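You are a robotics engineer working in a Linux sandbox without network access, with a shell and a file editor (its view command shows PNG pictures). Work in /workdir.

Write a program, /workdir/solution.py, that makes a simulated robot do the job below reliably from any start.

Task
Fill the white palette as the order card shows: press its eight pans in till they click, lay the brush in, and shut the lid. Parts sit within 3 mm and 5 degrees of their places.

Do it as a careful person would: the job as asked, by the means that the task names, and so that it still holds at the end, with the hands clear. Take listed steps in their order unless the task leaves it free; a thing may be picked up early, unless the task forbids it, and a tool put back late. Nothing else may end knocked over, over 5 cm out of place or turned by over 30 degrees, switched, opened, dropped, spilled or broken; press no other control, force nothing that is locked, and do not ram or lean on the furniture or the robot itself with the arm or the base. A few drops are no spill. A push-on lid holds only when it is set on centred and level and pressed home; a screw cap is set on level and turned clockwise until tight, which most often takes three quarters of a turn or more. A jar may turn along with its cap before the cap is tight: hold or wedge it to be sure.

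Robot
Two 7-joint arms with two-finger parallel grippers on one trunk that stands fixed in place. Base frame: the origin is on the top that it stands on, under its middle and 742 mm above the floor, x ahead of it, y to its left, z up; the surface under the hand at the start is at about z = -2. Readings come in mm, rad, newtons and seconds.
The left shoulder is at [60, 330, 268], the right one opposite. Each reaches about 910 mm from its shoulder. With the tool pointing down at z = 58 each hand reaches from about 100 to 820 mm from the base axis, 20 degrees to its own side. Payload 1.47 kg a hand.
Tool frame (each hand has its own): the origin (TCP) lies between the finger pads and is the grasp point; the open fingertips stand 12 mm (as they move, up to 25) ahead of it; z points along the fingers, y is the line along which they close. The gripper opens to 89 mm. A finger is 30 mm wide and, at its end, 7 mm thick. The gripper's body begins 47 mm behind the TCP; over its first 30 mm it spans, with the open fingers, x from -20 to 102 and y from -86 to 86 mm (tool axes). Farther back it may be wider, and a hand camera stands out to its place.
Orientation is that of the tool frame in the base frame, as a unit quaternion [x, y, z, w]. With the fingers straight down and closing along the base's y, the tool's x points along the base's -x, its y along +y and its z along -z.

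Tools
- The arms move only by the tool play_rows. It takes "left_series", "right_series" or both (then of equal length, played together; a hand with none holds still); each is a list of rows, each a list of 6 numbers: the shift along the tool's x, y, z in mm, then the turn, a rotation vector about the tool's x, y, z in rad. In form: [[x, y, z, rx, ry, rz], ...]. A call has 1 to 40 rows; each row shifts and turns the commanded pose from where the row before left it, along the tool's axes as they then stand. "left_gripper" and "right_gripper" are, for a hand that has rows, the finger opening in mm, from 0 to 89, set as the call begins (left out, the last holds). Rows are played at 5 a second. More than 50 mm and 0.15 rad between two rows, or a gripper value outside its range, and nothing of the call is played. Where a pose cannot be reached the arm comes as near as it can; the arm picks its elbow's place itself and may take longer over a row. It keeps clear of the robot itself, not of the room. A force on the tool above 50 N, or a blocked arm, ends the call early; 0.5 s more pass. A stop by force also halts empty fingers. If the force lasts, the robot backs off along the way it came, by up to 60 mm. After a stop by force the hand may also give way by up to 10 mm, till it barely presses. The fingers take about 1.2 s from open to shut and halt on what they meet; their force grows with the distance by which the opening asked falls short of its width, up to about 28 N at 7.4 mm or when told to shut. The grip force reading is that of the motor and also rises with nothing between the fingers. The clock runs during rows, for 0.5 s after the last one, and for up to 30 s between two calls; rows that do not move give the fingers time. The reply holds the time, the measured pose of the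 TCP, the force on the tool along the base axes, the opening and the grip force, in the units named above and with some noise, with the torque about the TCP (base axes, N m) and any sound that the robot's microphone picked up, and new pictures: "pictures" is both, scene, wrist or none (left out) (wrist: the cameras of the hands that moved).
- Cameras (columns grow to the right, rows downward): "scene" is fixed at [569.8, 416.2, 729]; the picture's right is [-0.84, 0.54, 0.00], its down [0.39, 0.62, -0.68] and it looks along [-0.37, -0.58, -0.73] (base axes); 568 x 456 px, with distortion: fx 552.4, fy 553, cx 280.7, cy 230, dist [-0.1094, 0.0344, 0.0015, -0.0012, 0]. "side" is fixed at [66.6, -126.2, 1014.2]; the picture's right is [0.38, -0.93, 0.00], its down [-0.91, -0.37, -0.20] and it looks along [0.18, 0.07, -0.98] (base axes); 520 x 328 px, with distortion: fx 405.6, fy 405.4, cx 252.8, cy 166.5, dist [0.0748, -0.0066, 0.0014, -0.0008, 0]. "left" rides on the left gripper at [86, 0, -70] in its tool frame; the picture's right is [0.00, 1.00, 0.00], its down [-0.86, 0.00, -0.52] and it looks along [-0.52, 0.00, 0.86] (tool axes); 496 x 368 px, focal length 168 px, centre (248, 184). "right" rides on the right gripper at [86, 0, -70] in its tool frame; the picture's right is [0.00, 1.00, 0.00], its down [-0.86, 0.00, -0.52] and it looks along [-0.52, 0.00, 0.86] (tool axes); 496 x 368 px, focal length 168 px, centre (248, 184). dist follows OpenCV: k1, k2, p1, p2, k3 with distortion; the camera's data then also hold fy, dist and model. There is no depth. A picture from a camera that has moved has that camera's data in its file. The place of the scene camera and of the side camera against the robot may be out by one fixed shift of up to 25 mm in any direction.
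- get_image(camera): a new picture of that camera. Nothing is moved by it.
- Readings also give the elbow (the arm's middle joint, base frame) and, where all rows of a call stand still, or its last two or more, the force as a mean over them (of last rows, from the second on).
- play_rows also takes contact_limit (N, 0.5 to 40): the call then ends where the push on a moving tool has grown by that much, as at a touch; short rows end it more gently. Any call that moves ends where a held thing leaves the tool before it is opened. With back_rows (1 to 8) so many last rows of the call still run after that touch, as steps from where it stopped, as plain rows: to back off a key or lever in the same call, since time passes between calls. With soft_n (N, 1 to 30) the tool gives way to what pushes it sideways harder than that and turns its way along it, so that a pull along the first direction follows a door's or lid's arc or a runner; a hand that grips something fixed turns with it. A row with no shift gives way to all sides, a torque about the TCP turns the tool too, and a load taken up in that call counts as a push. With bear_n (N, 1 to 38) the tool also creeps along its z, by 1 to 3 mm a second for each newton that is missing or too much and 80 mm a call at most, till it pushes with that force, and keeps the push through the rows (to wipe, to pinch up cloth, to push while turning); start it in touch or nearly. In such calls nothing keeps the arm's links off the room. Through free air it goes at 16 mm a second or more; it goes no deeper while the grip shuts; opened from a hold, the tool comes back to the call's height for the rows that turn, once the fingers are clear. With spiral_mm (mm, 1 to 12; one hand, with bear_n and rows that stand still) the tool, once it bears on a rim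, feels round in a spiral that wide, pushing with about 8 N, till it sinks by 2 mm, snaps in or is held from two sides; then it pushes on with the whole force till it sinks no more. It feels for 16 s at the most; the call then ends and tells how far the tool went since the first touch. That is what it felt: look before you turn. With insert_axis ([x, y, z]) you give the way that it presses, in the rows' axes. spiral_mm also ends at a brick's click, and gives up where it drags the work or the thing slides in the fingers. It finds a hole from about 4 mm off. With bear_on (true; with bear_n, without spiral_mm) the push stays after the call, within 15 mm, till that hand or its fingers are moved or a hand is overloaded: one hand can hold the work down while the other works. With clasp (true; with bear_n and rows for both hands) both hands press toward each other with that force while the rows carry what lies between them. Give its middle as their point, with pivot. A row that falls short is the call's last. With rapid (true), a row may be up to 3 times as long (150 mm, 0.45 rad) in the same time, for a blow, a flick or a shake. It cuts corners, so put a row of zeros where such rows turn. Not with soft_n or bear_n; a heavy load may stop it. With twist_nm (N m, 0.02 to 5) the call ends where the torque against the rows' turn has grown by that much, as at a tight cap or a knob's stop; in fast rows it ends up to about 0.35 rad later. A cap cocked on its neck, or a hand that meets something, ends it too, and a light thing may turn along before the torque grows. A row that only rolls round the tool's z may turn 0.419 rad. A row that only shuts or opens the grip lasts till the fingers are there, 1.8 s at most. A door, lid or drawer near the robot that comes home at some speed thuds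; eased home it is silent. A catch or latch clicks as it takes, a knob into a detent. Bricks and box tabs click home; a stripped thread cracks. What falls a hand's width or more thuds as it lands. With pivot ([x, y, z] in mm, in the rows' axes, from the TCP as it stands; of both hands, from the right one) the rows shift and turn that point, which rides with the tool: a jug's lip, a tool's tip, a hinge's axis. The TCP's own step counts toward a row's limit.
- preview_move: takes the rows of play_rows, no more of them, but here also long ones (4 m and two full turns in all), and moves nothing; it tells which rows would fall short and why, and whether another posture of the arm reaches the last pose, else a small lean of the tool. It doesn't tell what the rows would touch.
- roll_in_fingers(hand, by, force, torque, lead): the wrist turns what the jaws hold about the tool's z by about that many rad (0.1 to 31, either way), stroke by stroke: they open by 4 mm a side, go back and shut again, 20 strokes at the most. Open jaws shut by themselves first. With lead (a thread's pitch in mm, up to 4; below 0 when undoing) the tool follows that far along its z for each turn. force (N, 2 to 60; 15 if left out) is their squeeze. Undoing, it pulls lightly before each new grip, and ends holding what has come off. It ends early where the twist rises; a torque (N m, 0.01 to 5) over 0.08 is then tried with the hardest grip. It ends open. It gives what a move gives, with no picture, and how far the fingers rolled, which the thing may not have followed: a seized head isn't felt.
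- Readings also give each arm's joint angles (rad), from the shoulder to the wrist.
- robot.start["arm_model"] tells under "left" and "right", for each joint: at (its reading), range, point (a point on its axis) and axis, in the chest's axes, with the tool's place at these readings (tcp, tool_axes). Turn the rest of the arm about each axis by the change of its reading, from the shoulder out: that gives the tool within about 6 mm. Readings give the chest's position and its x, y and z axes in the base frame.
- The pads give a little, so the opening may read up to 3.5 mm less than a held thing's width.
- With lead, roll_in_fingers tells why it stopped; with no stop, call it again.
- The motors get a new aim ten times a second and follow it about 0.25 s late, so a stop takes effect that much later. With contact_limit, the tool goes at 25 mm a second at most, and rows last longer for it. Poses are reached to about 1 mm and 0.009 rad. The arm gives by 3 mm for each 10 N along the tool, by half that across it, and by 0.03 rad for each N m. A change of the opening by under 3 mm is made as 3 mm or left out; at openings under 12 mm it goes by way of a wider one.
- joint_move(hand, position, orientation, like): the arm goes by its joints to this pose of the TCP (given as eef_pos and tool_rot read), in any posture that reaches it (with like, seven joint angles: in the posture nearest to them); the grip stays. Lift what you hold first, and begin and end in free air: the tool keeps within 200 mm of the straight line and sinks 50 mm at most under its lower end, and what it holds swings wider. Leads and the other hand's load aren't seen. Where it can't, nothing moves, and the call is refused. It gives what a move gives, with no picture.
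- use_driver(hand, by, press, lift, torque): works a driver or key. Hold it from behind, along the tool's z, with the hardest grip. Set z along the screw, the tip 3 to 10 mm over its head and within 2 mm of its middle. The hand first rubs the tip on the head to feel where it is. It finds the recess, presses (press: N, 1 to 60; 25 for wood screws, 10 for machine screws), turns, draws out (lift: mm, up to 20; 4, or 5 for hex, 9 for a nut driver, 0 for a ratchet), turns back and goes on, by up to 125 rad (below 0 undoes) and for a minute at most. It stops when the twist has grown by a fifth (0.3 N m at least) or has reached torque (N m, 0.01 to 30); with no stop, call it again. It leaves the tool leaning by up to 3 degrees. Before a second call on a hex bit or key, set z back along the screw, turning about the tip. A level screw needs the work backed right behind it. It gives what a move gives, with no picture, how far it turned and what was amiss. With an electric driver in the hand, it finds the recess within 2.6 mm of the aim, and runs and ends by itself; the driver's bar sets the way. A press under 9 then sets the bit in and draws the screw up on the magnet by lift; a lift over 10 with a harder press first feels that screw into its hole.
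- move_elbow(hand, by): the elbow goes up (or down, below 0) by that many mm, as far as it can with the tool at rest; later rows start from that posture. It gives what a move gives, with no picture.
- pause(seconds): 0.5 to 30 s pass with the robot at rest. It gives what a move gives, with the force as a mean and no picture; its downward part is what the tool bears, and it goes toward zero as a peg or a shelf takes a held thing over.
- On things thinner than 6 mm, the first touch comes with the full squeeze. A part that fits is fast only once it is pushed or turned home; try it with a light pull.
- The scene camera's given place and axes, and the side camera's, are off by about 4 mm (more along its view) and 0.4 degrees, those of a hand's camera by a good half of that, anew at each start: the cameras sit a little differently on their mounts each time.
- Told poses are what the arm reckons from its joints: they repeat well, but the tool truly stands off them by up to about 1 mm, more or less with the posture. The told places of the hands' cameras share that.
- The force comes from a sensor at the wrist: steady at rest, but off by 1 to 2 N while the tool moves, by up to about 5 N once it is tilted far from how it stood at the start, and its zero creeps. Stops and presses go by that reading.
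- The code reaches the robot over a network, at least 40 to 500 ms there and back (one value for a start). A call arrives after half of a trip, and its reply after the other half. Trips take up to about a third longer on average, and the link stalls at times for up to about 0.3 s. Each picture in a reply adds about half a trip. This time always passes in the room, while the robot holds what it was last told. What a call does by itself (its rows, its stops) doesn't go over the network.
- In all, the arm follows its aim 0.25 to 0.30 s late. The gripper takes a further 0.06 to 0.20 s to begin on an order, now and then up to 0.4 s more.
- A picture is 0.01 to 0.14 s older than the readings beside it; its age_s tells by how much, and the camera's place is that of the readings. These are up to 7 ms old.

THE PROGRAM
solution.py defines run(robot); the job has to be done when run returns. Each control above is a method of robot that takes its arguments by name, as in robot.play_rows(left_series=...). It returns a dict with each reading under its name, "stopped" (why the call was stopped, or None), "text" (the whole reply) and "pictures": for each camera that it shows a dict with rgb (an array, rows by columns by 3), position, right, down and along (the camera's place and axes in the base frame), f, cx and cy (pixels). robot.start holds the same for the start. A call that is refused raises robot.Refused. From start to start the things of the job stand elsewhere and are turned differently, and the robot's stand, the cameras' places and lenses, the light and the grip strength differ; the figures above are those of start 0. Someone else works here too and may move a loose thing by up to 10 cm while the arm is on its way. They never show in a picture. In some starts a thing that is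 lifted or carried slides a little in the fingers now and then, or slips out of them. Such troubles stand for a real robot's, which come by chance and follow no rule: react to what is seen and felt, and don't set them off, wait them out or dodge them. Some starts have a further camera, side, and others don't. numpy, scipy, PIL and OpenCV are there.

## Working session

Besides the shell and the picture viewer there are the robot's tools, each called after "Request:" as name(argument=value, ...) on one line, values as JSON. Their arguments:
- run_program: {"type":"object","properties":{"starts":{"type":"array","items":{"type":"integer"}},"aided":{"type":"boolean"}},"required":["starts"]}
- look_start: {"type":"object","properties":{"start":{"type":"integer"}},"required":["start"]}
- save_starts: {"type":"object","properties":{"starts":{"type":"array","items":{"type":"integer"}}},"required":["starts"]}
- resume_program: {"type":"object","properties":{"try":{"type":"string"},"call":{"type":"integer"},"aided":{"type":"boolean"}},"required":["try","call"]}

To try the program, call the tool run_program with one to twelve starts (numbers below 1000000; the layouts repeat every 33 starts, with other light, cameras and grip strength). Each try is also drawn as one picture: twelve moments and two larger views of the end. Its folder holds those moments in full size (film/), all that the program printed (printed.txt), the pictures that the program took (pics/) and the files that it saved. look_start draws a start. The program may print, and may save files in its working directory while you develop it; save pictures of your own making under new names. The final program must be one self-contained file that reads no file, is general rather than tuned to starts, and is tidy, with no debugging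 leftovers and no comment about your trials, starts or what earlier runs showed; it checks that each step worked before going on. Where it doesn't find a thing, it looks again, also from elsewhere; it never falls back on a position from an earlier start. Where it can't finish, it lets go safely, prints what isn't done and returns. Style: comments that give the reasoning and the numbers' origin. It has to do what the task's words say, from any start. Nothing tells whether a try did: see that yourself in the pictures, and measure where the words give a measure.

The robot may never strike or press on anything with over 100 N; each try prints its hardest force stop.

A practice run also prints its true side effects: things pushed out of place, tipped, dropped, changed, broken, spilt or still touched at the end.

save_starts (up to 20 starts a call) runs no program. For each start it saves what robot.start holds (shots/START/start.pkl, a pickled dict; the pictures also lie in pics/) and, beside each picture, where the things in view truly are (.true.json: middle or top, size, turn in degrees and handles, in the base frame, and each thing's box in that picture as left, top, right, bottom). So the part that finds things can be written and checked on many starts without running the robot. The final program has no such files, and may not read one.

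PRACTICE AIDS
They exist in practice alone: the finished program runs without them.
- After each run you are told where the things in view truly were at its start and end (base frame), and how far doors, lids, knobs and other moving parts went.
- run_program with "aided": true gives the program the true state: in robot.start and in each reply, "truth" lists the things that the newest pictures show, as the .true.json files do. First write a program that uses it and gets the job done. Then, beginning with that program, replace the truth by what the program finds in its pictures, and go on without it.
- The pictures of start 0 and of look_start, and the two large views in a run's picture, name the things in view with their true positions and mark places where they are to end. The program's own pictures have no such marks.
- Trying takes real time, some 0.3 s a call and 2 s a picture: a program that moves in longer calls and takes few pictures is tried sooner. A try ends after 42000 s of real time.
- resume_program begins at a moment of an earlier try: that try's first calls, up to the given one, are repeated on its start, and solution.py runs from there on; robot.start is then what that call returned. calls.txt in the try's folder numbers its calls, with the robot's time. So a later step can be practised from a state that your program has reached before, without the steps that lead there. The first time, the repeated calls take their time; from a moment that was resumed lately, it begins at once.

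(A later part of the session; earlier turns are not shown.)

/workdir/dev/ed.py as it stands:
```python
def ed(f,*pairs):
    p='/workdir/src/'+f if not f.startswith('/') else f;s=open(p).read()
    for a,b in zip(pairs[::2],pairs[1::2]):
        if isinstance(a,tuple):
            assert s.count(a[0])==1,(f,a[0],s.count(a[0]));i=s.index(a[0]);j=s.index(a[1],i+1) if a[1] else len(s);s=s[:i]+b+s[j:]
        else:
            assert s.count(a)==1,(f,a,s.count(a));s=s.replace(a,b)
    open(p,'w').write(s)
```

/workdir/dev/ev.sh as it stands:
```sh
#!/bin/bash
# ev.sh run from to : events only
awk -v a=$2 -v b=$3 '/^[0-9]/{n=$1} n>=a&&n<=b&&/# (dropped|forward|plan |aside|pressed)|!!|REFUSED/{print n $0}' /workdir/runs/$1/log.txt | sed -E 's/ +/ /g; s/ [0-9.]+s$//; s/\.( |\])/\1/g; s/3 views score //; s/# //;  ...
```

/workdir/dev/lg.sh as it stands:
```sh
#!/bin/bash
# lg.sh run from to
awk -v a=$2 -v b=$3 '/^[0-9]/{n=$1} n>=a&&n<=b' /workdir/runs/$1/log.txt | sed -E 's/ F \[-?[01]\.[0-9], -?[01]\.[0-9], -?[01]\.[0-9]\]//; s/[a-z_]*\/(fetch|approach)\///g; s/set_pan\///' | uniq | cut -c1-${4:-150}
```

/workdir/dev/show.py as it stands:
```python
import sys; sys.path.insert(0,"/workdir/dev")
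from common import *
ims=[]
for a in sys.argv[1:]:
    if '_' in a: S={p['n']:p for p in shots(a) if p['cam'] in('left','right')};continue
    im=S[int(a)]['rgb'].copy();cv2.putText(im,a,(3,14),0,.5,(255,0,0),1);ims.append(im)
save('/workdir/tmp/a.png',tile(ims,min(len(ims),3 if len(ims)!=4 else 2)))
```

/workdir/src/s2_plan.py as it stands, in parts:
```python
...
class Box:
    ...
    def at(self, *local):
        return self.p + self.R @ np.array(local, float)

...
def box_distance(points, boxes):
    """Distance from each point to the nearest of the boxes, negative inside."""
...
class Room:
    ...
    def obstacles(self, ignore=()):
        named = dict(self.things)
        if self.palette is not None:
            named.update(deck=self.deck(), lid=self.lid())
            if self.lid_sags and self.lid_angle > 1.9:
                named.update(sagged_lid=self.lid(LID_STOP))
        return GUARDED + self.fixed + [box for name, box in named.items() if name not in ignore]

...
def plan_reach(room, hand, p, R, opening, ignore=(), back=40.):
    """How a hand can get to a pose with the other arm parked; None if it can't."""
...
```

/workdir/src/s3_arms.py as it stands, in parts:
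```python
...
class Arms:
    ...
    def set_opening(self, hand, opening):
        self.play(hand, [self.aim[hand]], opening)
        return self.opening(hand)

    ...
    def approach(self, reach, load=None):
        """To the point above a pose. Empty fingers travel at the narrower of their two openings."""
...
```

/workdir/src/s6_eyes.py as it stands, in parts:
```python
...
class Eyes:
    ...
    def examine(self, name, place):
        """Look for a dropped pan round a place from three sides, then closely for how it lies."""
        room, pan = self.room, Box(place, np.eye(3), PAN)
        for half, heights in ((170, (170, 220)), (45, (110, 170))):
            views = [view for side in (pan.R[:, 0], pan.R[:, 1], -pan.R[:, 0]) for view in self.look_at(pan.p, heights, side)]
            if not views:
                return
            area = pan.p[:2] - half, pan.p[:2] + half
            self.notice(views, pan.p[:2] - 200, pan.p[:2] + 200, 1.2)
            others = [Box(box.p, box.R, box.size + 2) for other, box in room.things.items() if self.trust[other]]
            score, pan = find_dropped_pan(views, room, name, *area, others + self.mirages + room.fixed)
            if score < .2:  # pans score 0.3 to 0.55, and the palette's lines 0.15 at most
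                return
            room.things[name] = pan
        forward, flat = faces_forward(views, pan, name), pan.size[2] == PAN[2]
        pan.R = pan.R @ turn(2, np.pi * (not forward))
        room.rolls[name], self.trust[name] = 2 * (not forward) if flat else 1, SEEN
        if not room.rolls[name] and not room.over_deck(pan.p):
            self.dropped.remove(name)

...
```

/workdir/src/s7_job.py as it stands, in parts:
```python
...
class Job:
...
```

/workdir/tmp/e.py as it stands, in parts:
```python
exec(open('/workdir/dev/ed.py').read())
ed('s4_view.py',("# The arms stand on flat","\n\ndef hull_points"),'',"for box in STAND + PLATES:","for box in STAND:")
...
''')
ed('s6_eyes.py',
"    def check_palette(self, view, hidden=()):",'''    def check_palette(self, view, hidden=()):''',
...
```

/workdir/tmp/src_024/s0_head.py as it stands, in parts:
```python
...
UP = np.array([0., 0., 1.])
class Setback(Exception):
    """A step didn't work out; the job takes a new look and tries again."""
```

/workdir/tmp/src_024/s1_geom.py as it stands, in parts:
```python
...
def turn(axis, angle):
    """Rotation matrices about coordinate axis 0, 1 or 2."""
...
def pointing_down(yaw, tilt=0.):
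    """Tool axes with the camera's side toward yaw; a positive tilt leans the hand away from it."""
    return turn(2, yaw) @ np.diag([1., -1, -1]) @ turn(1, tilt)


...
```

```bash
cd /workdir && python - <<'E'
exec(open('/workdir/dev/ed.py').read())
ed('s6_eyes.py',"if score < .2:  # pans score 0.3 to 0.55, and the palette's lines 0.15 at most","if score < .11:  # the table and the palette's lines score up to 0.09, a pan mostly over 0.25")
E
cat > dev/x_tumble2.py <<'E'

# experiment: some pans and the brush are let go once, tilted, over the table or the palette
_hover = Job.hover; _gone = set()
def _h(job):
    hand, name, well, grip, load = job.held; room, arms = job.room, job.arms
    if name in _gone: return _hover(job)
    _gone.add(name); rng = np.random.default_rng(int(abs(room.palette.p[0]) * 100) + len(_gone)); deck = rng.random() < .4
    if name != 'brush' and rng.random() > .4: return _hover(job)
    for _ in range(300):
        spot = room.palette.at(rng.uniform(-100, 100), rng.uniform(-45, 30), 0) if deck else np.array([rng.uniform(120, 420), rng.uniform(-300, 300), room.table])
        if not deck and box_distance(spot, room.obstacles()) < 45: continue
        R = pointing_down(rng.uniform(0, 7), grip.tilt + (name != 'brush') * rng.choice([-1, 1]) * rng.uniform(.2, 1.1)) @ turn(0, rng.uniform(-.3, .3))
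        r = plan_reach(room, hand, spot + rng.uniform(50, 65) * UP, R, 50, back=10.)
        if r is not None and r.cost < 1: break
    arms.approach(r, load); arms.set_opening(hand, 50)
    raise Setback('let go')
Job.hover = _h
E
dev/mk.sh dev/x_tumble2.py
```

```text
2188 solution.py
```

Request:
run_program(starts=[9,17,32,2], aided=true)

```text
start 9: the program ran to its end; ended at 957 s after 520 calls; force stops 1, the hardest at 64 N; side effects: none; picture: runs/027_start9/film.png
truly, at the start (base frame, mm): refill palette middle [285.0, 184.0, 3.0], turned -72.0 degrees; double brush middle [116.0, -238.0, 3.0], turned -30.0 degrees; white eyeshadow pan middle [194.0, 14.0, 2.0], turned -153.0 degrees; pink eyeshadow pan middle [405.0, 450.0, 2.0], turned -66.0 degrees; gold eyeshadow pan middle [217.0, 478.0, 2.0], turned 27.0 degrees; orange eyeshadow pan middle [146.0, 174.0, 2.0], turned -9.0 degrees; teal eyeshadow pan middle [294.0, 341.0, 2.0], turned 128.0 degrees; brown eyeshadow pan middle [332.0, -64.0, 2.0], turned -30.0 degrees; purple eyeshadow pan middle [340.0, 30.0, 2.0], turned -72.0 degrees; black eyeshadow pan middle [325.0, 555.0, 2.0], turned -92.0 degrees; refill palette lid middle [362.0, 209.0, 40.0], turned to 125.8 degrees (shut 0.0, open 135.0); order card middle [591.0, 238.0, 130.0], turned -104.0 degrees; carton of empty palettes middle [605.0, 609.0, 52.0], turned -102.0 degrees; green eyeshadow pan middle [249.0, -39.0, 2.0], turned -96.0 degrees; blue eyeshadow pan middle [234.0, 367.0, 2.0], turned -99.0 degrees; carton of brushes middle [472.0, -291.0, 42.0], turned -87.0 degrees
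truly, at the end (base frame, mm): refill palette middle [286.0, 186.0, 3.0], turned -72.0 degrees; double brush middle [307.0, 190.0, 7.0], turned 108.0 degrees; white eyeshadow pan middle [239.0, 259.0, 6.0], turned 108.0 degrees; pink eyeshadow pan middle [246.0, 236.0, 6.0], turned -72.0 degrees; gold eyeshadow pan middle [253.0, 213.0, 6.0], turned 108.0 degrees; orange eyeshadow pan middle [261.0, 190.0, 6.0], turned -72.0 degrees; teal eyeshadow pan middle [268.0, 167.0, 6.0], turned -72.0 degrees; brown eyeshadow pan middle [275.0, 144.0, 6.0], turned -72.0 degrees; purple eyeshadow pan middle [283.0, 122.0, 6.0], turned -72.0 degrees; black eyeshadow pan middle [290.0, 99.0, 6.0], turned -72.0 degrees
truly, parts that move: refill palette lid turns from 0 (shut) to 135 (open) degrees: 125.8 at the start, -0 to 133.1 on the way, -0 at the end
let go [37, 90, 478]; the fingers missed the brown one [116, 148]; the right arm falls short [433, 441]; The palette is filled and shut. [520];
time 957.1 cpu 90

start 17: the program ran to its end; ended at 2043 s after 1033 calls; force stops 0; side effects: none; picture: runs/027_start17/film.png
truly, at the start (base frame, mm): refill palette middle [268.0, 144.0, -1.0], turned 112.0 degrees; double brush middle [30.0, -109.0, -1.0], turned 157.0 degrees; white eyeshadow pan middle [347.0, -143.0, -2.0], turned -86.0 degrees; pink eyeshadow pan middle [440.0, 273.0, -2.0], turned 163.0 degrees; gold eyeshadow pan middle [287.0, 399.0, -2.0], turned -83.0 degrees; orange eyeshadow pan middle [433.0, 52.0, -2.0], turned 28.0 degrees; teal eyeshadow pan middle [137.0, 230.0, -2.0], turned -102.0 degrees; brown eyeshadow pan middle [184.0, 2.0, -2.0], turned -83.0 degrees; purple eyeshadow pan middle [106.0, -53.0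, -2.0], turned -9.0 degrees; black eyeshadow pan middle [243.0, 532.0, -2.0], turned -158.0 degrees; carton of empty palettes middle [591.0, 584.0, 48.0], turned -99.0 degrees; order card middle [620.0, 215.0, 125.0], turned -96.0 degrees; blue eyeshadow pan middle [232.0, 324.0, -2.0], turned -96.0 degrees; green eyeshadow pan middle [266.0, -81.0, -2.0], turned -93.0 degrees; refill palette lid middle [193.0, 115.0, 35.0], turned to 125.8 degrees (shut 0.0, open 135.0); carton of brushes middle [501.0, -322.0, 38.0], turned -84.0 degrees
truly, at the end (base frame, mm): refill palette middle [268.0, 145.0, -1.0], turned 112.0 degrees; double brush middle [247.0, 138.0, 3.0], turned -68.0 degrees; white eyeshadow pan middle [320.0, 75.0, 2.0], turned 112.0 degrees; pink eyeshadow pan middle [311.0, 98.0, 2.0], turned -68.0 degrees; gold eyeshadow pan middle [302.0, 120.0, 2.0], turned 112.0 degrees; orange eyeshadow pan middle [293.0, 142.0, 2.0], turned 112.0 degrees; teal eyeshadow pan middle [284.0, 164.0, 2.0], turned -68.0 degrees; brown eyeshadow pan middle [275.0, 187.0, 2.0], turned -68.0 degrees; purple eyeshadow pan middle [266.0, 209.0, 2.0], turned -68.0 degrees; black eyeshadow pan middle [257.0, 231.0, 2.0], turned 112.0 degrees
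truly, parts that move: refill palette lid turns from 0 (shut) to 135 (open) degrees: 125.8 at the start, -0 to 128.8 on the way, -0 at the end
the left arm finds no free way [38, 141]; let go [117, 260, 651, 802, '..5']; the lid isn't where it should be [354, 366]; the brown one keeps getting away [638]; the fingers missed the black one [838]; The palette is filled and shut. [1021];
time 2043.3 cpu 228

start 32: the program ran to its end; ended at 4395 s after 2111 calls; force stops 0; side effects: none; picture: runs/027_start32/film.png
truly, at the start (base frame, mm): refill palette middle [292.0, -114.0, 0.0], turned 153.0 degrees; double brush middle [304.0, -673.0, 0.0], turned -176.0 degrees; white eyeshadow pan middle [65.0, -572.0, -1.0], turned -87.0 degrees; pink eyeshadow pan middle [210.0, 132.0, -1.0], turned -105.0 degrees; gold eyeshadow pan middle [232.0, -342.0, -1.0], turned 171.0 degrees; orange eyeshadow pan middle [59.0, -416.0, -1.0], turned 78.0 degrees; teal eyeshadow pan middle [105.0, -31.0, -1.0], turned 73.0 degrees; brown eyeshadow pan middle [121.0, -444.0, -1.0], turned 152.0 degrees; purple eyeshadow pan middle [318.0, -340.0, -1.0], turned 106.0 degrees; black eyeshadow pan middle [239.0, 66.0, -1.0], turned 160.0 degrees; order card middle [558.0, -217.0, 126.0], turned -86.0 degrees; carton of empty palettes middle [456.0, 233.0, 49.0], turned -90.0 degrees; refill palette lid middle [255.0, -185.0, 37.0], turned to 125.8 degrees (shut 0.0, open 135.0); brush stand middle [222.0, -585.0, 1.0], turned 4.0 degrees; blue eyeshadow pan middle [142.0, -80.0, -1.0], turned -87.0 degrees; green eyeshadow pan middle [239.0, -474.0, -1.0], turned -84.0 degrees
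truly, at the end (base frame, mm): refill palette middle [292.0, -113.0, 0.0], turned 153.0 degrees; double brush middle [282.0, -133.0, 4.0], turned -27.0 degrees; white eyeshadow pan middle [377.0, -131.0, 3.0], turned -27.0 degrees; pink eyeshadow pan middle [356.0, -121.0, 3.0], turned 153.0 degrees; gold eyeshadow pan middle [334.0, -110.0, 3.0], turned -27.0 degrees; orange eyeshadow pan middle [313.0, -99.0, 3.0], turned -27.0 degrees; teal eyeshadow pan middle [291.0, -88.0, 3.0], turned -27.0 degrees; brown eyeshadow pan middle [270.0, -77.0, 3.0], turned -27.0 degrees; purple eyeshadow pan middle [249.0, -66.0, 3.0], turned -27.0 degrees; black eyeshadow pan middle [227.0, -55.0, 3.0], turned 153.0 degrees; blotter cup middle [126.0, 731.0, 39.0], turned -66.0 degrees; brush stand middle [222.0, -585.0, 1.0], turned 4.0 degrees; tester bottle middle [124.0, 1197.0, 36.0], turned -78.0 degrees
truly, parts that move: refill palette lid turns from 0 (shut) to 135 (open) degrees: 125.8 at the start, -0 to 135 on the way, -0 at the end
let go [33, 1418, 1571, 1649, '..7']; the pink one keeps getting away [632, 1016]; the fingers missed the gold one [1507]; The palette is filled and shut. [2111];
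time 4394.7 cpu 448

start 2: the program ran to its end; ended at 1791 s after 923 calls; force stops 0; side effects: none; picture: runs/027_start2/film.png
truly, at the start (base frame, mm): refill palette middle [307.0, -30.0, -4.0], turned 85.0 degrees; double brush middle [117.0, -213.0, -4.0], turned -34.0 degrees; white eyeshadow pan middle [89.0, 14.0, -5.0], turned -123.0 degrees; pink eyeshadow pan middle [162.0, 57.0, -5.0], turned -22.0 degrees; gold eyeshadow pan middle [309.0, 231.0, -5.0], turned 86.0 degrees; orange eyeshadow pan middle [201.0, -316.0, -5.0], turned 35.0 degrees; teal eyeshadow pan middle [357.0, 177.0, -5.0], turned 150.0 degrees; brown eyeshadow pan middle [272.0, -224.0, -5.0], turned 61.0 degrees; purple eyeshadow pan middle [213.0, -139.0, -5.0], turned 40.0 degrees; black eyeshadow pan middle [182.0, -86.0, -5.0], turned 44.0 degrees; order card middle [603.0, -16.0, 123.0], turned -79.0 degrees; carton of empty palettes middle [458.0, 452.0, 45.0], turned -85.0 degrees; refill palette lid middle [227.0, -23.0, 33.0], turned to 125.8 degrees (shut 0.0, open 135.0); green eyeshadow pan middle [190.0, -197.0, -5.0], turned -84.0 degrees; brush stand middle [299.0, -384.0, -2.0], turned 9.0 degrees; carton of brushes middle [593.0, -448.0, 35.0], turned -70.0 degrees
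truly, at the end (base frame, mm): refill palette middle [307.0, -29.0, -4.0], turned 85.0 degrees; double brush middle [284.0, -27.0, 0.0], turned -95.0 degrees; white eyeshadow pan middle [323.0, -114.0, -1.0], turned -95.0 degrees; pink eyeshadow pan middle [325.0, -90.0, -1.0], turned 85.0 degrees; gold eyeshadow pan middle [327.0, -66.0, -1.0], turned -95.0 degrees; orange eyeshadow pan middle [328.0, -42.0, -1.0], turned -94.0 degrees; teal eyeshadow pan middle [330.0, -19.0, -1.0], turned 85.0 degrees; brown eyeshadow pan middle [332.0, 5.0, -1.0], turned 85.0 degrees; purple eyeshadow pan middle [334.0, 29.0, -1.0], turned -95.0 degrees; black eyeshadow pan middle [336.0, 53.0, -1.0], turned -95.0 degrees; blotter cup middle [84.0, 918.0, 35.0], turned -61.0 degrees; carton of blotters middle [390.0, 805.0, 40.0], turned -90.0 degrees
truly, parts that move: refill palette lid turns from 0 (shut) to 135 (open) degrees: 125.8 at the start, -0 to 129.6 on the way, -0 at the end
let go [39, 197, 350, 485, '..7']; the lid isn't where it should be [864]; The palette is filled and shut. [922];
time 1791.2 cpu 183
```

```bash
cd /workdir && grep -n -i "force\|stopped" runs/027_start9/log.txt | cut -c1-250 | head; dev/ev.sh 027_start9 85 200; dev/lg.sh 027_start9 425 445 220
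```

```text
661:516 948.9 shut_lid/press l [247.8, 174.4, 41.0] F [0.6, -0.1, 1.3] w 0.0 heard: click stops so far: 1, the hardest at 64 N stopped in row 3 (left hand): the force on the tool passed its limit at 64 N (the readings are from after the stop); the co
90 !! let go
101 D brown 0.50 [20 34 10] [305 200 11] err [1 1.6 4.5] -0deg tilt 0 pal [-9 23 13]
107 D brown 0.70 [20 34 10] [306 198 11] err [0.7 -0.4 4.5] -1deg tilt 0 pal [-7 24 13]
107 forward True
107 plan brown c2.25 r q2 t0.00 s-10 ASIDE
116 !! the fingers missed the brown one
125 D brown 0.60 [20 34 10] [304 198 11] err [-0.4 1 4.5] -1deg tilt 0 pal [-7 22 13]
134 D brown 0.65 [20 34 10] [304 197 11] err [-1.2 0.5 4.5] -0deg tilt 0 pal [-6 22 13]
134 forward True
134 plan brown c2.17 l q2 t0.00 s-10 ASIDE
148 !! the fingers missed the brown one
155 D brown 0.43 [20 34 10] [305 199 11] err [0.7 0.4 4.5] -1deg tilt 0 pal [-7 23 13]
166 D brown 0.68 [20 34 10] [306 199 11] err [1 -0.2 4.5] 0deg tilt 0 pal [-7 24 13]
166 forward True
166 plan brown c2.87 r q2 t0.25 s-10 ASIDE
174 aside c1.01 r q2 t0.25 s-10 ASIDE [279 -261 30]
189 D brown 0.51 [20 34 10] [284 -254 3] err [-0.3 1.2 0.5] -3deg tilt 0 pal [417 -137 5]
425 776.8 fill/press_pan/press r [237.8, 262.7, 36.1] F [-2.9, -8.3, 27.8] w 0.0 heard: snap
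426 778.2 fill/press_pan/press r [237.8, 262.1, 39.1] w 0.0
   # pressed to 13.2 heard: snap
427 779.5 fill/set_pan r [241.3, 263.6, 72.7] w 0.0
   # plan brush c5.23 r q0 t0.65 s22 ASIDE open26 lid 126 0.6s
428 785.8 approach/travel/<genexpr>/swing r [219.0, -74.8, 107.1] w 0.0 [ 1.04 -0.38 -0.03  2.8  -0.02  0.72 -1.7 ]
429 787.9 approach/travel/<genexpr>/swing r [162.5, -263.1, 59.9] w 0.0 [ 0.24 -0.42 -0.26  3.03  0.24  1.1  -2.78]
430 789.3 approach/set_opening r [162.5, -263.1, 59.8] w 26.1
431 lies_as_planned get_image r
   # notice stand:2:6
432 790.6 pick/descend r [162.0, -262.1, 60.9] w 26.1
433 792.1 pick/descend/touch r [157.6, -259.0, 54.4] w 26.1 right hand out of reach, approached as far as the arm can: row 4 (row 4: the arm would meet the robot's body; short by 4.0 mm and 0.0 rad)
   !! Setback: the right arm falls short
434 793.6 recover/back_off r [178.4, -271.7, 86.0] w 26.1
   # plan brush c5.78 r q0 t-0.62 s-22 ASIDE open26 lid 126 0.7s
435 795.4 approach/travel/<genexpr>/swing r [192.3, -279.2, 106.3] w 26.1 [ 0.19 -0.48 -0.29  2.89  0.17  1.3  -2.74]
436 797.7 approach/travel/<genexpr>/swing r [119.7, -226.8, 102.5] w 26.1 [ 1.29 -0.51 -0.27  2.9  -0.1   1.34 -1.48]
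437 800.0 approach/travel/<genexpr>/swing r [43.7, -193.7, 110.7] w 26.1 [ 2.36 -0.55 -0.23  2.91 -0.37  1.38 -0.23]
438 801.1 approach/travel/<genexpr>/swing r [74.0, -211.3, 62.0] w 26.1 [ 2.27 -0.5  -0.27  3.06 -0.48  1.18 -0.23]
439 lies_as_planned get_image r
   # notice stand:1:24
440 802.5 pick/descend r [72.8, -211.6, 61.8] w 26.1
441 804.1 pick/descend/touch r [79.2, -215.7, 51.7] w 26.1 right hand out of reach, approached as far as the arm can: row 5 (row 5: the arm would meet the robot's body; short by 4.0 mm and 0.0 rad)
   !! Setback: the right arm falls short
442 805.6 recover/back_off r [59.0, -204.0, 84.3] w 26.1
   # plan brush c6.55 r q2 t0.80 s22 ASIDE open26 lid 126 1.3s
443 808.0 approach/travel/<genexpr>/swing r [60.0, -203.7, 108.9] w 26.1 [ 2.26 -0.63 -0.17  2.97 -0.37  1.39 -0.28]
444 810.5 approach/travel/<genexpr>/swing r [71.1, -191.9, 96.3] w 26.1 [ 1.74 -0.48  0.43  2.95 -0.23  1.25  1.21]
445 813.1 approach/travel/<genexpr>/swing r [65.6, -207.6, 55.8] w 26.1 [ 1.23 -0.32  1.    2.93 -0.1   1.11  2.72]
```

```bash
cd /workdir && dev/ev.sh 027_start32 30 700 | head -90
```

```text
33 !! let go
39 D pink 0.03 [10 20 34] [194 59 11] err [-17.2 -18.8 11.6] 15deg tilt 180 pal [165 -109 17]
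45 D pink 0.04 [10 20 34] [76 47 11] err [-92.4 -9.3 11.6] 48deg tilt 180 pal [264 -45 17]
51 D pink 0.05 [10 20 34] [201 59 11] err [26.8 -17.6 11.6] -87deg tilt 180 pal [159 -112 17]
60 D pink 0.03 [10 20 34] [-20 322 11] err [-190.5 268.2 11.6] 50deg tilt 180 pal [475 -246 17]
67 D pink 0.07 [20 34 10] [253 -74 13] err [-134.8 71 13.6] 21deg tilt 180 pal [52 -18 19]
73 D pink 0.03 [10 20 34] [200 58 11] err [-28 -14.9 11.6] 30deg tilt 180 pal [159 -111 17]
81 D pink 0.00 [20 34 10] [0 0 -1] err [-169 -53 -0.4] 50deg tilt 180 pal [311 31 5]
88 D pink 0.04 [10 20 34] [279 -111 19] err [104.1 -168.1 19.6] 52deg tilt 180 pal [12 3 25]
98 D pink 0.05 [10 20 34] [374 -196 11] err [-304.4 -108.3 11.6] -20deg tilt 180 pal [-112 36 17]
106 D pink 0.03 [10 34 20] [209 393 4] err [342.4 -3.6 4.6] -46deg tilt 180 pal [304 -414 10]
118 D pink 0.05 [10 20 34] [65 -30 11] err [74.2 110.2 11.6] 32deg tilt 180 pal [239 28 17]
129 D pink 0.04 [10 20 34] [192 -130 11] err [-184.1 -15.9 11.6] -38deg tilt 180 pal [81 60 17]
136 D pink 0.03 [10 34 20] [-11 321 4] err [-25.9 321.8 4.6] 79deg tilt 180 pal [467 -249 10]
147 D pink 0.04 [10 34 20] [228 -439 4] err [-491.7 58.3 4.6] -26deg tilt 180 pal [-92 318 10]
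155 D pink 0.03 [10 20 34] [65 408 11] err [288 231.6 11.6] -62deg tilt 180 pal [438 -361 17]
163 D pink 0.02 [10 20 34] [158 442 11] err [87.3 379.5 11.6] 65deg tilt 180 pal [371 -434 17]
173 D pink 0.05 [20 34 10] [362 -179 13] err [-274.2 126.8 13.6] 25deg tilt 180 pal [-93 26 19]
179 D pink 0.49 [20 34 10] [64 -570 -1] err [-614.5 148.1 -0.4] -36deg tilt 180 pal [-6 510 5]
186 D pink 0.56 [20 34 10] [64 -571 -1] err [-616.8 140.6 -0.4] -37deg tilt 180 pal [-6 511 5]
186 forward False
186 plan pink c0.00 r q0 t-0.55 s-10 ASIDE
195 aside c0.37 r q0 t-0.55 s-10 ASIDE [266 32 21]
214 D pink 0.33 [10 34 20] [277 22 4] err [-101.4 -48.8 4.6] 8deg tilt 180 pal [74 -115 10]
221 D pink 0.42 [10 34 20] [277 22 4] err [-100.9 -50 4.6] 7deg tilt 180 pal [74 -114 10]
221 forward False
221 plan pink c0.15 l q0 t-0.55 s-15 ASIDE
235 aside c0.49 l q0 t-0.55 s-15 ASIDE [256 160 21]
254 D pink 0.51 [20 34 10] [255 171 -1] err [112.9 -91.7 -0.4] -37deg tilt 180 pal [162 -237 5]
265 D pink 0.04 [10 20 34] [253 141 11] err [116.9 -31.7 11.6] -69deg tilt 180 pal [150 -209 17]
271 D pink 0.38 [20 34 10] [168 53 -1] err [0.3 0.6 -0.4] -1deg tilt 180 pal [185 -92 5]
278 D pink 0.04 [10 20 34] [187 39 11] err [14 -17.7 11.6] 64deg tilt 180 pal [162 -89 17]
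284 D pink 0.58 [20 34 10] [254 170 -1] err [112.8 -91.1 -0.4] -37deg tilt 180 pal [162 -236 5]
291 D pink 0.55 [20 34 10] [255 170 -1] err [113.2 -90.9 -0.4] -37deg tilt 180 pal [161 -236 5]
291 forward False
291 plan pink c0.19 l q0 t-0.55 s-10 ASIDE
305 aside c0.61 l q0 t-0.55 s-10 ASIDE [256 155 20]
328 D pink 0.45 [10 34 20] [255 171 4] err [110.9 -94.3 4.6] -36deg tilt 180 pal [162 -237 10]
334 D pink 0.34 [10 34 20] [255 170 4] err [113.3 -90.6 4.6] -38deg tilt 180 pal [161 -236 10]
334 forward False
334 plan pink c0.20 l q0 t-0.55 s-15 ASIDE
348 aside c0.58 l q0 t-0.55 s-15 ASIDE [256 160 21]
371 D pink 0.51 [20 34 10] [255 171 -1] err [114.7 -89.8 -0.4] -38deg tilt 180 pal [162 -237 5]
379 D pink 0.53 [20 34 10] [255 170 -1] err [113.4 -91.3 -0.4] -37deg tilt 180 pal [161 -237 5]
379 forward False
379 plan pink c0.19 l q0 t-0.55 s-10 ASIDE
393 aside c0.57 l q0 t-0.55 s-10 ASIDE [256 154 21]
417 D pink 0.33 [10 34 20] [255 169 4] err [112.7 -91 4.6] -38deg tilt 180 pal [161 -236 10]
424 D pink 0.30 [10 34 20] [255 170 4] err [112.6 -91.3 4.6] -37deg tilt 180 pal [161 -236 10]
424 forward False
424 plan pink c0.20 l q0 t-0.55 s-15 ASIDE
438 aside c0.53 l q0 t-0.55 s-15 ASIDE [256 159 21]
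457 D pink 0.54 [20 34 10] [255 170 -1] err [113.6 -91.1 -0.4] -38deg tilt 180 pal [161 -237 5]
468 D pink 0.48 [20 34 10] [255 170 -1] err [113.2 -91.8 -0.4] -37deg tilt 180 pal [161 -237 5]
468 forward False
468 plan pink c0.19 l q0 t-0.55 s-10 ASIDE
482 aside c0.56 l q0 t-0.55 s-10 ASIDE [256 155 21]
504 D pink 0.36 [10 34 20] [255 170 4] err [114.9 -88.2 4.6] -39deg tilt 180 pal [161 -236 10]
511 D pink 0.22 [10 34 20] [255 170 4] err [112.1 -91.9 4.6] -37deg tilt 180 pal [161 -236 10]
511 forward False
511 plan pink c0.20 l q0 t-0.55 s-15 ASIDE
525 aside c0.51 l q0 t-0.55 s-15 ASIDE [256 160 20]
548 D pink 0.38 [20 34 10] [169 53 -1] err [0.5 -0.1 -0.4] -1deg tilt 180 pal [185 -93 5]
555 D pink 0.06 [10 34 20] [179 41 4] err [-16.2 0.9 4.6] 3deg tilt 180 pal [170 -87 10]
562 D pink 0.52 [20 34 10] [254 170 -1] err [113.5 -90.2 -0.4] -38deg tilt 180 pal [162 -236 5]
568 D pink 0.45 [20 34 10] [255 170 -1] err [111.4 -92.9 -0.4] -36deg tilt 180 pal [161 -236 5]
568 forward False
568 plan pink c0.20 l q0 t-0.55 s-10 ASIDE
582 aside c0.59 l q0 t-0.55 s-10 ASIDE [257 155 20]
606 D pink 0.40 [10 34 20] [255 169 4] err [112.6 -90.7 4.6] -38deg tilt 180 pal [161 -236 10]
613 D pink 0.22 [10 34 20] [256 170 4] err [112.7 -91.7 4.6] -38deg tilt 180 pal [160 -236 10]
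613 forward True
613 plan pink c0.01 r q0 t-0.55 s-15 ASIDE
623 aside c0.44 r q0 t-0.55 s-15 ASIDE [256 159 21]
632 !! the pink one keeps getting away
642 D pink 0.54 [20 34 10] [255 170 -1] err [112.9 -91.7 -0.4] -37deg tilt 180 pal [161 -236 5]
651 D pink 0.56 [20 34 10] [255 170 -1] err [114.7 -89.4 -0.4] -39deg tilt 180 pal [161 -236 5]
651 forward False
651 plan pink c0.21 l q0 t-0.55 s-10 ASIDE
665 aside c0.63 l q0 t-0.55 s-10 ASIDE [303 -2 20]
681 D pink 0.43 [10 34 20] [292 8 4] err [-119.4 -53 4.6] 6deg tilt 180 pal [55 -109 10]
688 D pink 0.38 [10 34 20] [291 8 4] err [-119.5 -51.5 4.6] 7deg tilt 180 pal [55 -109 10]
688 forward True
688 plan pink c0.28 r q0 t-0.55 s-15 ASIDE
```

```bash
cd /workdir && dev/lg.sh 027_start9 107 117 200; dev/lg.sh 027_start9 141 149 200;  dev/lg.sh 027_start9 168 175 200; grep -n "notice" runs/027_start32/log.txt | head -12; dev/lg.sh 027_start9 508 520 200
```

```text
107 fill/seek/examine/look_at get_image r
   # notice brown:0:2
   # dropped brown 3 views score 0.70 [20. 34. 10.] [306. 198.  11.] err [ 0.7 -0.4  4.5] -1deg tilt 0 pal [-7. 24. 13.] 1.1s
   # forward True
   # plan brown c2.25 r q2 t0.00 s-10 ASIDE open48 lid 126 1.0s
108 202.8 fill/approach/set_opening r [200.0, 215.0, 73.6] w 48.0
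109 209.5 approach/travel/<genexpr>/swing r [298.7, 191.1, 71.5] w 48.0 [ 1.13  0.53  0.01  1.79 -0.    0.82 -2.82]
110 fill/lies_as_planned get_image r
   # notice brown:2:1
111 210.7 fill/pick/descend r [298.7, 191.2, 71.6] w 48.0
112 213.2 fill/pick/descend/touch r [299.4, 191.3, 37.4] w 48.0
113 215.0 fill/pick/descend/touch r [299.4, 191.2, 32.8] w 48.0 TOUCH
114 215.9 fill/pick r [299.0, 191.6, 35.9] w 48.0
115 217.2 fill/pick/set_opening r [298.7, 191.8, 36.8] w 26.1
116 218.5 fill/pick/set_opening r [299.1, 190.8, 35.4] w 48.0
   !! Setback: the fingers missed the brown one
117 220.0 recover/back_off r [299.1, 190.6, 75.9] w 48.0
141 281.0 approach/travel/<genexpr>/swing l [296.9, 190.2, 71.9] w 46.8 [ 0.55 -0.36 -0.02  2.92 -0.01  0.59 -1.76]
142 fill/lies_as_planned get_image l
   # notice brown:2:1
143 282.4 fill/pick/descend l [297.2, 190.1, 72.2] w 47.2
144 284.8 fill/pick/descend/touch l [296.5, 190.3, 37.2] w 46.8
145 286.7 fill/pick/descend/touch l [297.4, 189.7, 32.6] F [-1.5, -0.4, 4.3] w 46.8 TOUCH
146 287.6 fill/pick l [297.4, 189.7, 35.7] w 47.2
147 289.1 fill/pick/set_opening l [297.7, 189.6, 36.5] F [0.3, -0.6, 2.3] w 26.1
148 290.5 fill/pick/set_opening l [297.4, 189.9, 35.4] w 48.0
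   !! Setback: the fingers missed the brown one
149 292.0 recover/back_off l [296.7, 190.6, 75.6] w 48.0
168 fill/lies_as_planned get_image r
   # notice brown:2:1
169 342.3 fill/pick/descend r [306.4, 198.4, 73.2] w 48.0
170 344.8 fill/pick/descend/touch r [300.1, 192.2, 40.1] w 48.0
171 346.6 fill/pick/descend/touch r [300.2, 193.0, 34.8] w 48.0 TOUCH
172 347.5 fill/pick r [299.9, 192.8, 38.3] w 48.0
173 349.5 fill/pick/set_opening r [299.9, 192.8, 38.3] w 32.4
174 351.0 fill/pick r [306.5, 198.6, 74.1] w 32.8
   # aside c1.01 r q2 t0.25 s-10 ASIDE open44 [ 279. -261.   30.] 13.2s
175 370.1 ch/travel/<genexpr>/swing r [271.9, -206.3, 100.3] w 32.8 [ 0.5  -0.62  0.03  2.98  0.03  0.77  1.61]
24:   # notice brush:2:0 stand:2:3 pink:2:1 gold:2:1 orange:2:1 teal:2:2 brown:2:1 purple:2:1 black:2:1 blue:2:1 green:2:1
52:   # notice pink:0:43 white:2:633
218:   # notice pink:0:632
225:   # notice stand:2:16 pink:2:633
252:   # notice pink:0:114
272:   # notice pink:2:113
299:   # notice pink:0:146
312:   # notice white:2:1
328:   # notice white:2:145 pink:0:1
344:   # notice pink:0:145
356:   # notice pink:2:145
387:   # notice pink:0:146
508 932.5 shut_lid/swing_lid/push_lid l [269.2, 180.5, 50.1] w 0.0
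509 934.0 shut_lid/swing_lid/push_lid l [269.2, 180.9, 91.1] w 0.0
510 shut_lid/swing_lid/check_lid get_image l
   # palette None
   # lid seen 6 6.5
511 941.1 travel/<genexpr>/swing l [248.5, 174.3, 84.9] w 0.0 [ 0.63 -0.56  0.08  3.    0.06  0.7   2.54]
512 942.0 shut_lid/descend l [248.6, 174.2, 85.0] w 0.0
513 944.5 shut_lid/descend/touch l [248.8, 174.0, 50.5] w 0.0
514 946.5 shut_lid/descend/touch l [248.4, 174.1, 44.8] w 0.0 TOUCH
515 947.7 shut_lid/press l [248.4, 174.0, 43.2] F [-3.0, 2.4, 8.7] w 0.0
516 948.9 shut_lid/press l [247.8, 174.4, 41.0] w 0.0 heard: click stops so far: 1, the hardest at 64 N stopped in row 3 (left hand): the force on the tool passed its limit at 64 N (the readings are f
517 949.9 shut_lid/press l [248.9, 173.2, 46.9] w 0.0 stops so far: 1, the hardest at 64 N
518 951.3 shut_lid l [249.4, 173.0, 84.8] w 0.0 stops so far: 1, the hardest at 64 N
519 954.1 withdraw/park/travel/<genexpr>/swing l [381.6, 489.0, 124.2] w 0.0 stops so far: 1, the hardest at 64 N [-1.09 -0.15  0.66  2.47  0.03  0.92  1.27]
520 957.1 withdraw/park/travel/<genexpr>/swing l [63.4, 820.2, 239.4] w 0.0 stops so far: 1, the hardest at 64 N [-2.84  0.2   1.24  1.94  0.06  1.14 -0.04]
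   !! The palette is filled and shut.
```

```bash
cd /workdir && dev/lg.sh 027_start17 30 42 200; echo; dev/ev.sh 027_start17 255 660 | head -70
```

```text
30 63.5 fill/pick/descend/touch l [347.2, -145.0, 15.5] w 47.6 TOUCH
31 64.4 fill/pick l [347.3, -144.9, 19.5] w 47.9
32 66.4 fill/pick/set_opening l [346.9, -145.1, 20.3] w 34.0
33 67.9 fill/pick l [346.7, -144.5, 61.9] w 34.0
   REFUSED fill/travel/<genexpr>/swing joint_move left it found no way there; nothing moved [286. 146.  66.] [ 0.87 -0.39 -0.15  3.05  1.2   0.19 -1.85]
34 71.5 roach/travel/<genexpr>/swing/<genexpr>/swing l [327.3, -30.6, 97.3] w 34.0 [ 0.89  0.05 -0.01  2.47  0.59  0.48  0.41]
   REFUSED fill/travel/<genexpr>/swing/<genexpr>/swing joint_move left it found no way there; nothing moved [286. 146.  66.] [ 0.87 -0.39 -0.15  3.05  1.2   0.19 -1.85]
35 73.8 nexpr>/swing/<genexpr>/swing/<genexpr>/swing l [316.5, 51.7, 92.8] w 34.0 [ 0.92 -0.18 -0.12  2.76  0.88  0.33 -0.7 ]
   REFUSED fill/travel/<genexpr>/swing/<genexpr>/swing/<genexpr>/swing joint_move left it found no way there; nothing moved [286. 146.  66.] [ 0.87 -0.39 -0.15  3.05  1.2   0.19 -1.85]
36 75.5 nexpr>/swing/<genexpr>/swing/<genexpr>/swing l [304.4, 97.2, 82.3] w 34.0 [ 0.91 -0.29 -0.15  2.91  1.03  0.26 -1.26]
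   REFUSED fill/travel/<genexpr>/swing/<genexpr>/swing/<genexpr>/swing/<genexpr>/swing joint_move left it found no way there; nothing moved [286. 146.  66.] [ 0.87 -0.39 -0.15  3.05  1.2   0.19 -1.85]
   REFUSED fill/travel/<genexpr>/swing joint_move left it found no way there; nothing moved [286. 146.  91.] [ 0.65 -0.55  0.02  3.09  0.93  0.33 -1.6 ]
37 77.0 roach/travel/<genexpr>/swing/<genexpr>/swing l [294.0, 120.1, 89.5] w 34.0 [ 0.79 -0.42 -0.08  3.    0.97  0.3  -1.43]
   REFUSED fill/travel/<genexpr>/swing/<genexpr>/swing joint_move left it found no way there; nothing moved [286. 146.  91.] [ 0.65 -0.55  0.02  3.09  0.93  0.33 -1.6 ]
38 78.1 nexpr>/swing/<genexpr>/swing/<genexpr>/swing l [289.6, 132.5, 90.9] w 34.0 [ 0.73 -0.48 -0.04  3.05  0.96  0.31 -1.52]
   REFUSED fill/travel/<genexpr>/swing/<genexpr>/swing/<genexpr>/swing joint_move left it found no way there; nothing moved [286. 146.  91.] [ 0.65 -0.55  0.02  3.09  0.93  0.33 -1.6 ]
   REFUSED fill/travel/<genexpr>/swing/<genexpr>/swing/<genexpr>/swing/<genexpr>/swing joint_move left it found no way there; nothing moved [288. 139.  91.] [ 0.69 -0.52 -0.01  3.07  0.95  0.32 -1.56]
   !! Setback: the left arm finds no free way
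   # aside c0.00 l q0 t0.00 s4 final open44 [374. -41.  22.] 0.4s
39 83.0 er/travel/<genexpr>/swing l [374.6, -40.9, 62.2] w 34.0 [ 0.89  0.31 -0.02  2.17  0.    0.66 -0.45]
40 83.9 recover/lay_aside/descend l [374.2, -41.2, 62.2] w 34.0
41 86.4 recover/lay_aside/descend/touch l [373.9, -41.0, 28.1] w 34.0
42 88.9 recover/lay_aside/descend/touch l [373.9, -41.2, 19.5] w 34.0 TOUCH

260 !! let go
268 D orange 0.61 [20 34 10] [282 222 7] err [-0.1 -1.2 -0.2] 0deg tilt 0 pal [67 -42 14]
274 D orange 0.69 [20 34 10] [282 222 7] err [-0.6 -0.9 -0.2] 1deg tilt 0 pal [66 -41 14]
274 forward True
274 plan orange c1.20 r q0 t0.00 s0 ASIDE
283 aside c0.00 r q0 t0.00 s0 ASIDE [375 255 20]
299 D orange 0.64 [20 34 10] [376 257 -2] err [-0.9 -1.3 -0.2] 2deg tilt 0 pal [64 -141 5]
309 D orange 0.69 [20 34 10] [374 256 -2] err [-0.7 -0.1 -0.2] 1deg tilt 0 pal [64 -140 5]
309 forward True
309 plan orange c0.00 r q0 t0.00 s-4 final
350 pressed to 14.2 heard: snap
351 plan teal c4.23 r q2 t-0.25 s-5 ASIDE
351 plan teal c4.23 r q2 t-0.25 s-5 ASIDE
354 !! the lid isn't where it should be
359 plan teal c4.27 r q2 t-0.25 s-5 ASIDE
366 !! the lid isn't where it should be
371 plan teal c4.39 l q1 t0.45 s0 ASIDE
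378 plan teal c3.21 l q1 t0.45 s0 ASIDE
388 aside c0.07 l q1 t0.45 s0 ASIDE [378 250 23]
398 plan teal c1.00 l q0 t0.00 s-4 final
406 plan teal c0.00 l q0 t0.00 s-4 final
432 pressed to 14.2 heard: snap
433 plan brown c0.30 r q0 t0.00 s-4 final
449 plan brown c0.00 r q2 t0.00 s-4 final
456 plan brown c2.60 r q3 t0.65 s0 ASIDE
474 plan brown c0.00 r q0 t0.00 s-4 final
483 plan brown c0.00 r q0 t0.00 s-4 final
493 plan brown c2.50 r q1 t-0.62 s0 ASIDE
521 plan brown c0.81 r q2 t-0.25 s0 final
557 plan brown c0.30 r q0 t0.00 s-4 final
576 plan brown c0.00 r q2 t0.00 s-4 final
610 plan brown c0.00 r q2 t0.00 s-4 final
631 plan brown c1.52 l q2 t-0.25 s0 final
638 !! the brown one keeps getting away
639 plan brown c0.52 l q2 t-0.25 s0 final
651 !! let go
657 D brown 0.59 [20 34 10] [393 113 -3] err [-6.7 21 -39.4] -67deg tilt 49 pal [-77 -104 5]
```

```bash
cd /workdir && dev/lg.sh 027_start17 351 368 170; dev/lg.sh 027_start17 433 500 170 | grep -v swing; grep "notice" runs/027_start17/log.txt | head -3
```

```text
351 681.9 fill/set_pan r [289.6, 142.1, 68.4] w 0.0
   # plan teal c4.23 r q2 t-0.25 s-5 ASIDE open48 lid 46 3.3s
   # lidplan 46 ('right', 0.2, 0, array([ 0.,  0., -1.])) 0.1s
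352 691.1 ch/travel/<genexpr>/swing r [140.9, 93.9, 135.7] w 0.0 [ 1.27  0.    0.11  2.33  0.    0.81 -2.14]
353 692.1 ch/travel/<genexpr>/swing r [141.1, 94.5, 111.2] w 0.0 [ 1.26  0.05  0.12  2.35 -0.01  0.74 -2.14]
354 fill/swing_lid/check_lid get_image r
   # palette None
   # lid seen 0 128.3
   !! Setback: the lid isn't where it should be
355 693.9 recover/back_off r [140.7, 93.4, 150.7] w 0.0
356 698.9 ette/travel/<genexpr>/swing r [195.0, 89.1, 186.1] w 0.0 [ 1.05 -0.05  0.21  2.22  0.01  0.96  1.43]
357 recover/seek_palette/look_at get_image r
358 703.5 ette/travel/<genexpr>/swing r [280.9, 82.6, 184.0] w 0.0 [ 0.92  0.04  0.16  2.12 -0.01  0.98 -1.35]
359 recover/seek_palette/look_at get_image r
   # palette [268.47 145.34  -7.  ] -248.05 moved [ 0.4  -0.11  0.24] err [-0.5 -0.7  0.5]
   # lid seen 130 128.3
   # plan teal c4.27 r q2 t-0.25 s-5 ASIDE open48 lid 46 3.5s
   # lidplan 46 ('left', 0.44, 0, array([ 0.,  0., -1.])) 0.1s
360 710.6 park/travel/<genexpr>/swing r [523.3, -440.9, 184.1] w 0.0 [-1.02  0.15  0.77  2.03 -0.01  1.06 -0.67]
361 713.5 park/travel/<genexpr>/swing r [63.6, -819.4, 238.9] w 0.0 [-2.85  0.21  1.26  1.94  0.05  1.14 -0.04]
362 715.2 set_opening l [63.3, 819.4, 238.9] w 0.0
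363 718.6 ch/travel/<genexpr>/swing l [411.5, 404.7, 162.7] w 0.0 [-0.75 -0.23  0.58  2.43  0.01  1.02 -0.76]
364 721.8 ch/travel/<genexpr>/swing l [137.8, 92.6, 132.1] w 0.0 [ 1.25 -0.68  0.01  2.91  0.    0.91 -1.51]
365 722.8 ch/travel/<genexpr>/swing l [138.4, 92.3, 106.7] w 0.0 [ 1.24 -0.6   0.01  2.95  0.01  0.8  -1.51]
366 fill/swing_lid/check_lid get_image l
   # palette None
   # lid seen 0 128.3
   !! Setback: the lid isn't where it should be
367 724.6 recover/back_off l [137.9, 93.0, 147.0] w 0.0
368 726.4 ette/travel/<genexpr>/swing l [271.0, 210.3, 183.7] w 0.0 [ 0.52 -0.81 -0.01  2.83 -0.    1.12 -1.35]
433 852.5 fill/set_pan l [278.8, 165.7, 66.9] w 0.0
   # plan brown c0.30 r q0 t0.00 s-4 final open48 lid 126 0.2s
437 fill/seek/look_at get_image r
   # notice brown:0:762
439 fill/seek/look_at get_image r
   # notice brown:1:806
441 fill/seek/look_at get_image r
   # notice brown:0:806
443 fill/seek/look_at get_image r
445 fill/seek/look_at get_image r
447 fill/seek/look_at get_image r
449 fill/seek/look_at get_image r
   # notice brown:1:631
   # plan brown c0.00 r q2 t0.00 s-4 final open48 lid 126 0.2s
451 892.6 fill/approach/set_opening r [-180.0, -516.0, 60.1] w 47.9
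452 fill/lies_as_planned get_image r
   # notice brown:1:804
454 fill/seek/look_at get_image r
   # notice brown:1:1042
456 fill/seek/look_at get_image r
   # notice brown:1:1140
   # plan brown c2.60 r q3 t0.65 s0 ASIDE open34 lid 126 1.3s
457 904.7 fill/approach/set_opening r [-467.5, -772.1, 97.0] w 34.0
459 fill/lies_as_planned get_image r
   # notice brown:0:1140
461 fill/seek/look_at get_image r
   # notice brown:1:1111
463 fill/seek/look_at get_image r
   # notice brown:0:1111
465 fill/seek/look_at get_image r
   # notice brown:1:1163
467 fill/seek/look_at get_image r
   # notice brown:0:1163
470 fill/seek/look_at get_image r
472 fill/seek/look_at get_image r
474 fill/seek/look_at get_image r
   # notice brown:1:747
   # plan brown c0.00 r q0 t0.00 s-4 final open48 lid 126 0.2s
476 938.2 fill/approach/set_opening r [17.2, -726.0, 59.8] w 47.9
477 fill/lies_as_planned get_image r
   # notice brown:1:843
479 fill/seek/look_at get_image r
   # notice brown:1:958
481 fill/seek/look_at get_image r
   # notice brown:0:958
483 fill/seek/look_at get_image r
   # notice brown:1:1019
   # plan brown c0.00 r q0 t0.00 s-4 final open48 lid 126 0.2s
485 fill/lies_as_planned get_image r
   # notice brown:0:1019
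487 fill/seek/look_at get_image r
   # notice brown:1:1097
489 fill/seek/look_at get_image r
   # notice brown:0:1097
491 fill/seek/look_at get_image r
   # notice brown:1:1148
493 fill/seek/look_at get_image r
   # notice brown:1:1174
   # plan brown c2.50 r q1 t-0.62 s0 ASIDE open34 lid 126 1.2s
494 965.5 fill/approach/set_opening r [-235.2, -969.1, 108.6] w 34.0
496 fill/lies_as_planned get_image r
   # notice brown:0:1174
498 fill/seek/look_at get_image r
500 fill/seek/look_at get_image r
   # notice brown:1:1176
   # notice brush:2:1 stand:2:2 white:2:1 pink:2:2 gold:2:1 orange:2:2 teal:2:1 brown:1:762 purple:2:2 black:2:1 blue:2:0 green:2:1
   # notice stand:2:8
   # notice white:2:2
```

```bash
cd /workdir && grep -n "get_image" runs/027_start17/log.txt | head -9 | cut -c1-60; python dev/show.py 027_start17 354 366 437 439 449 452
```

```text
5:5 survey/survey/tour get_image r
7:7 survey/survey/tour get_image r
9:9 survey/survey/tour get_image r
11:11 survey/survey/tour get_image r
17:17 survey/survey/tour get_image l
19:19 survey/survey/tour get_image l
21:21 survey/survey/tour get_image l
23:23 survey/survey/tour get_image l
39:27 fill/set_pan/fetch/lies_as_planned get_image l
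```

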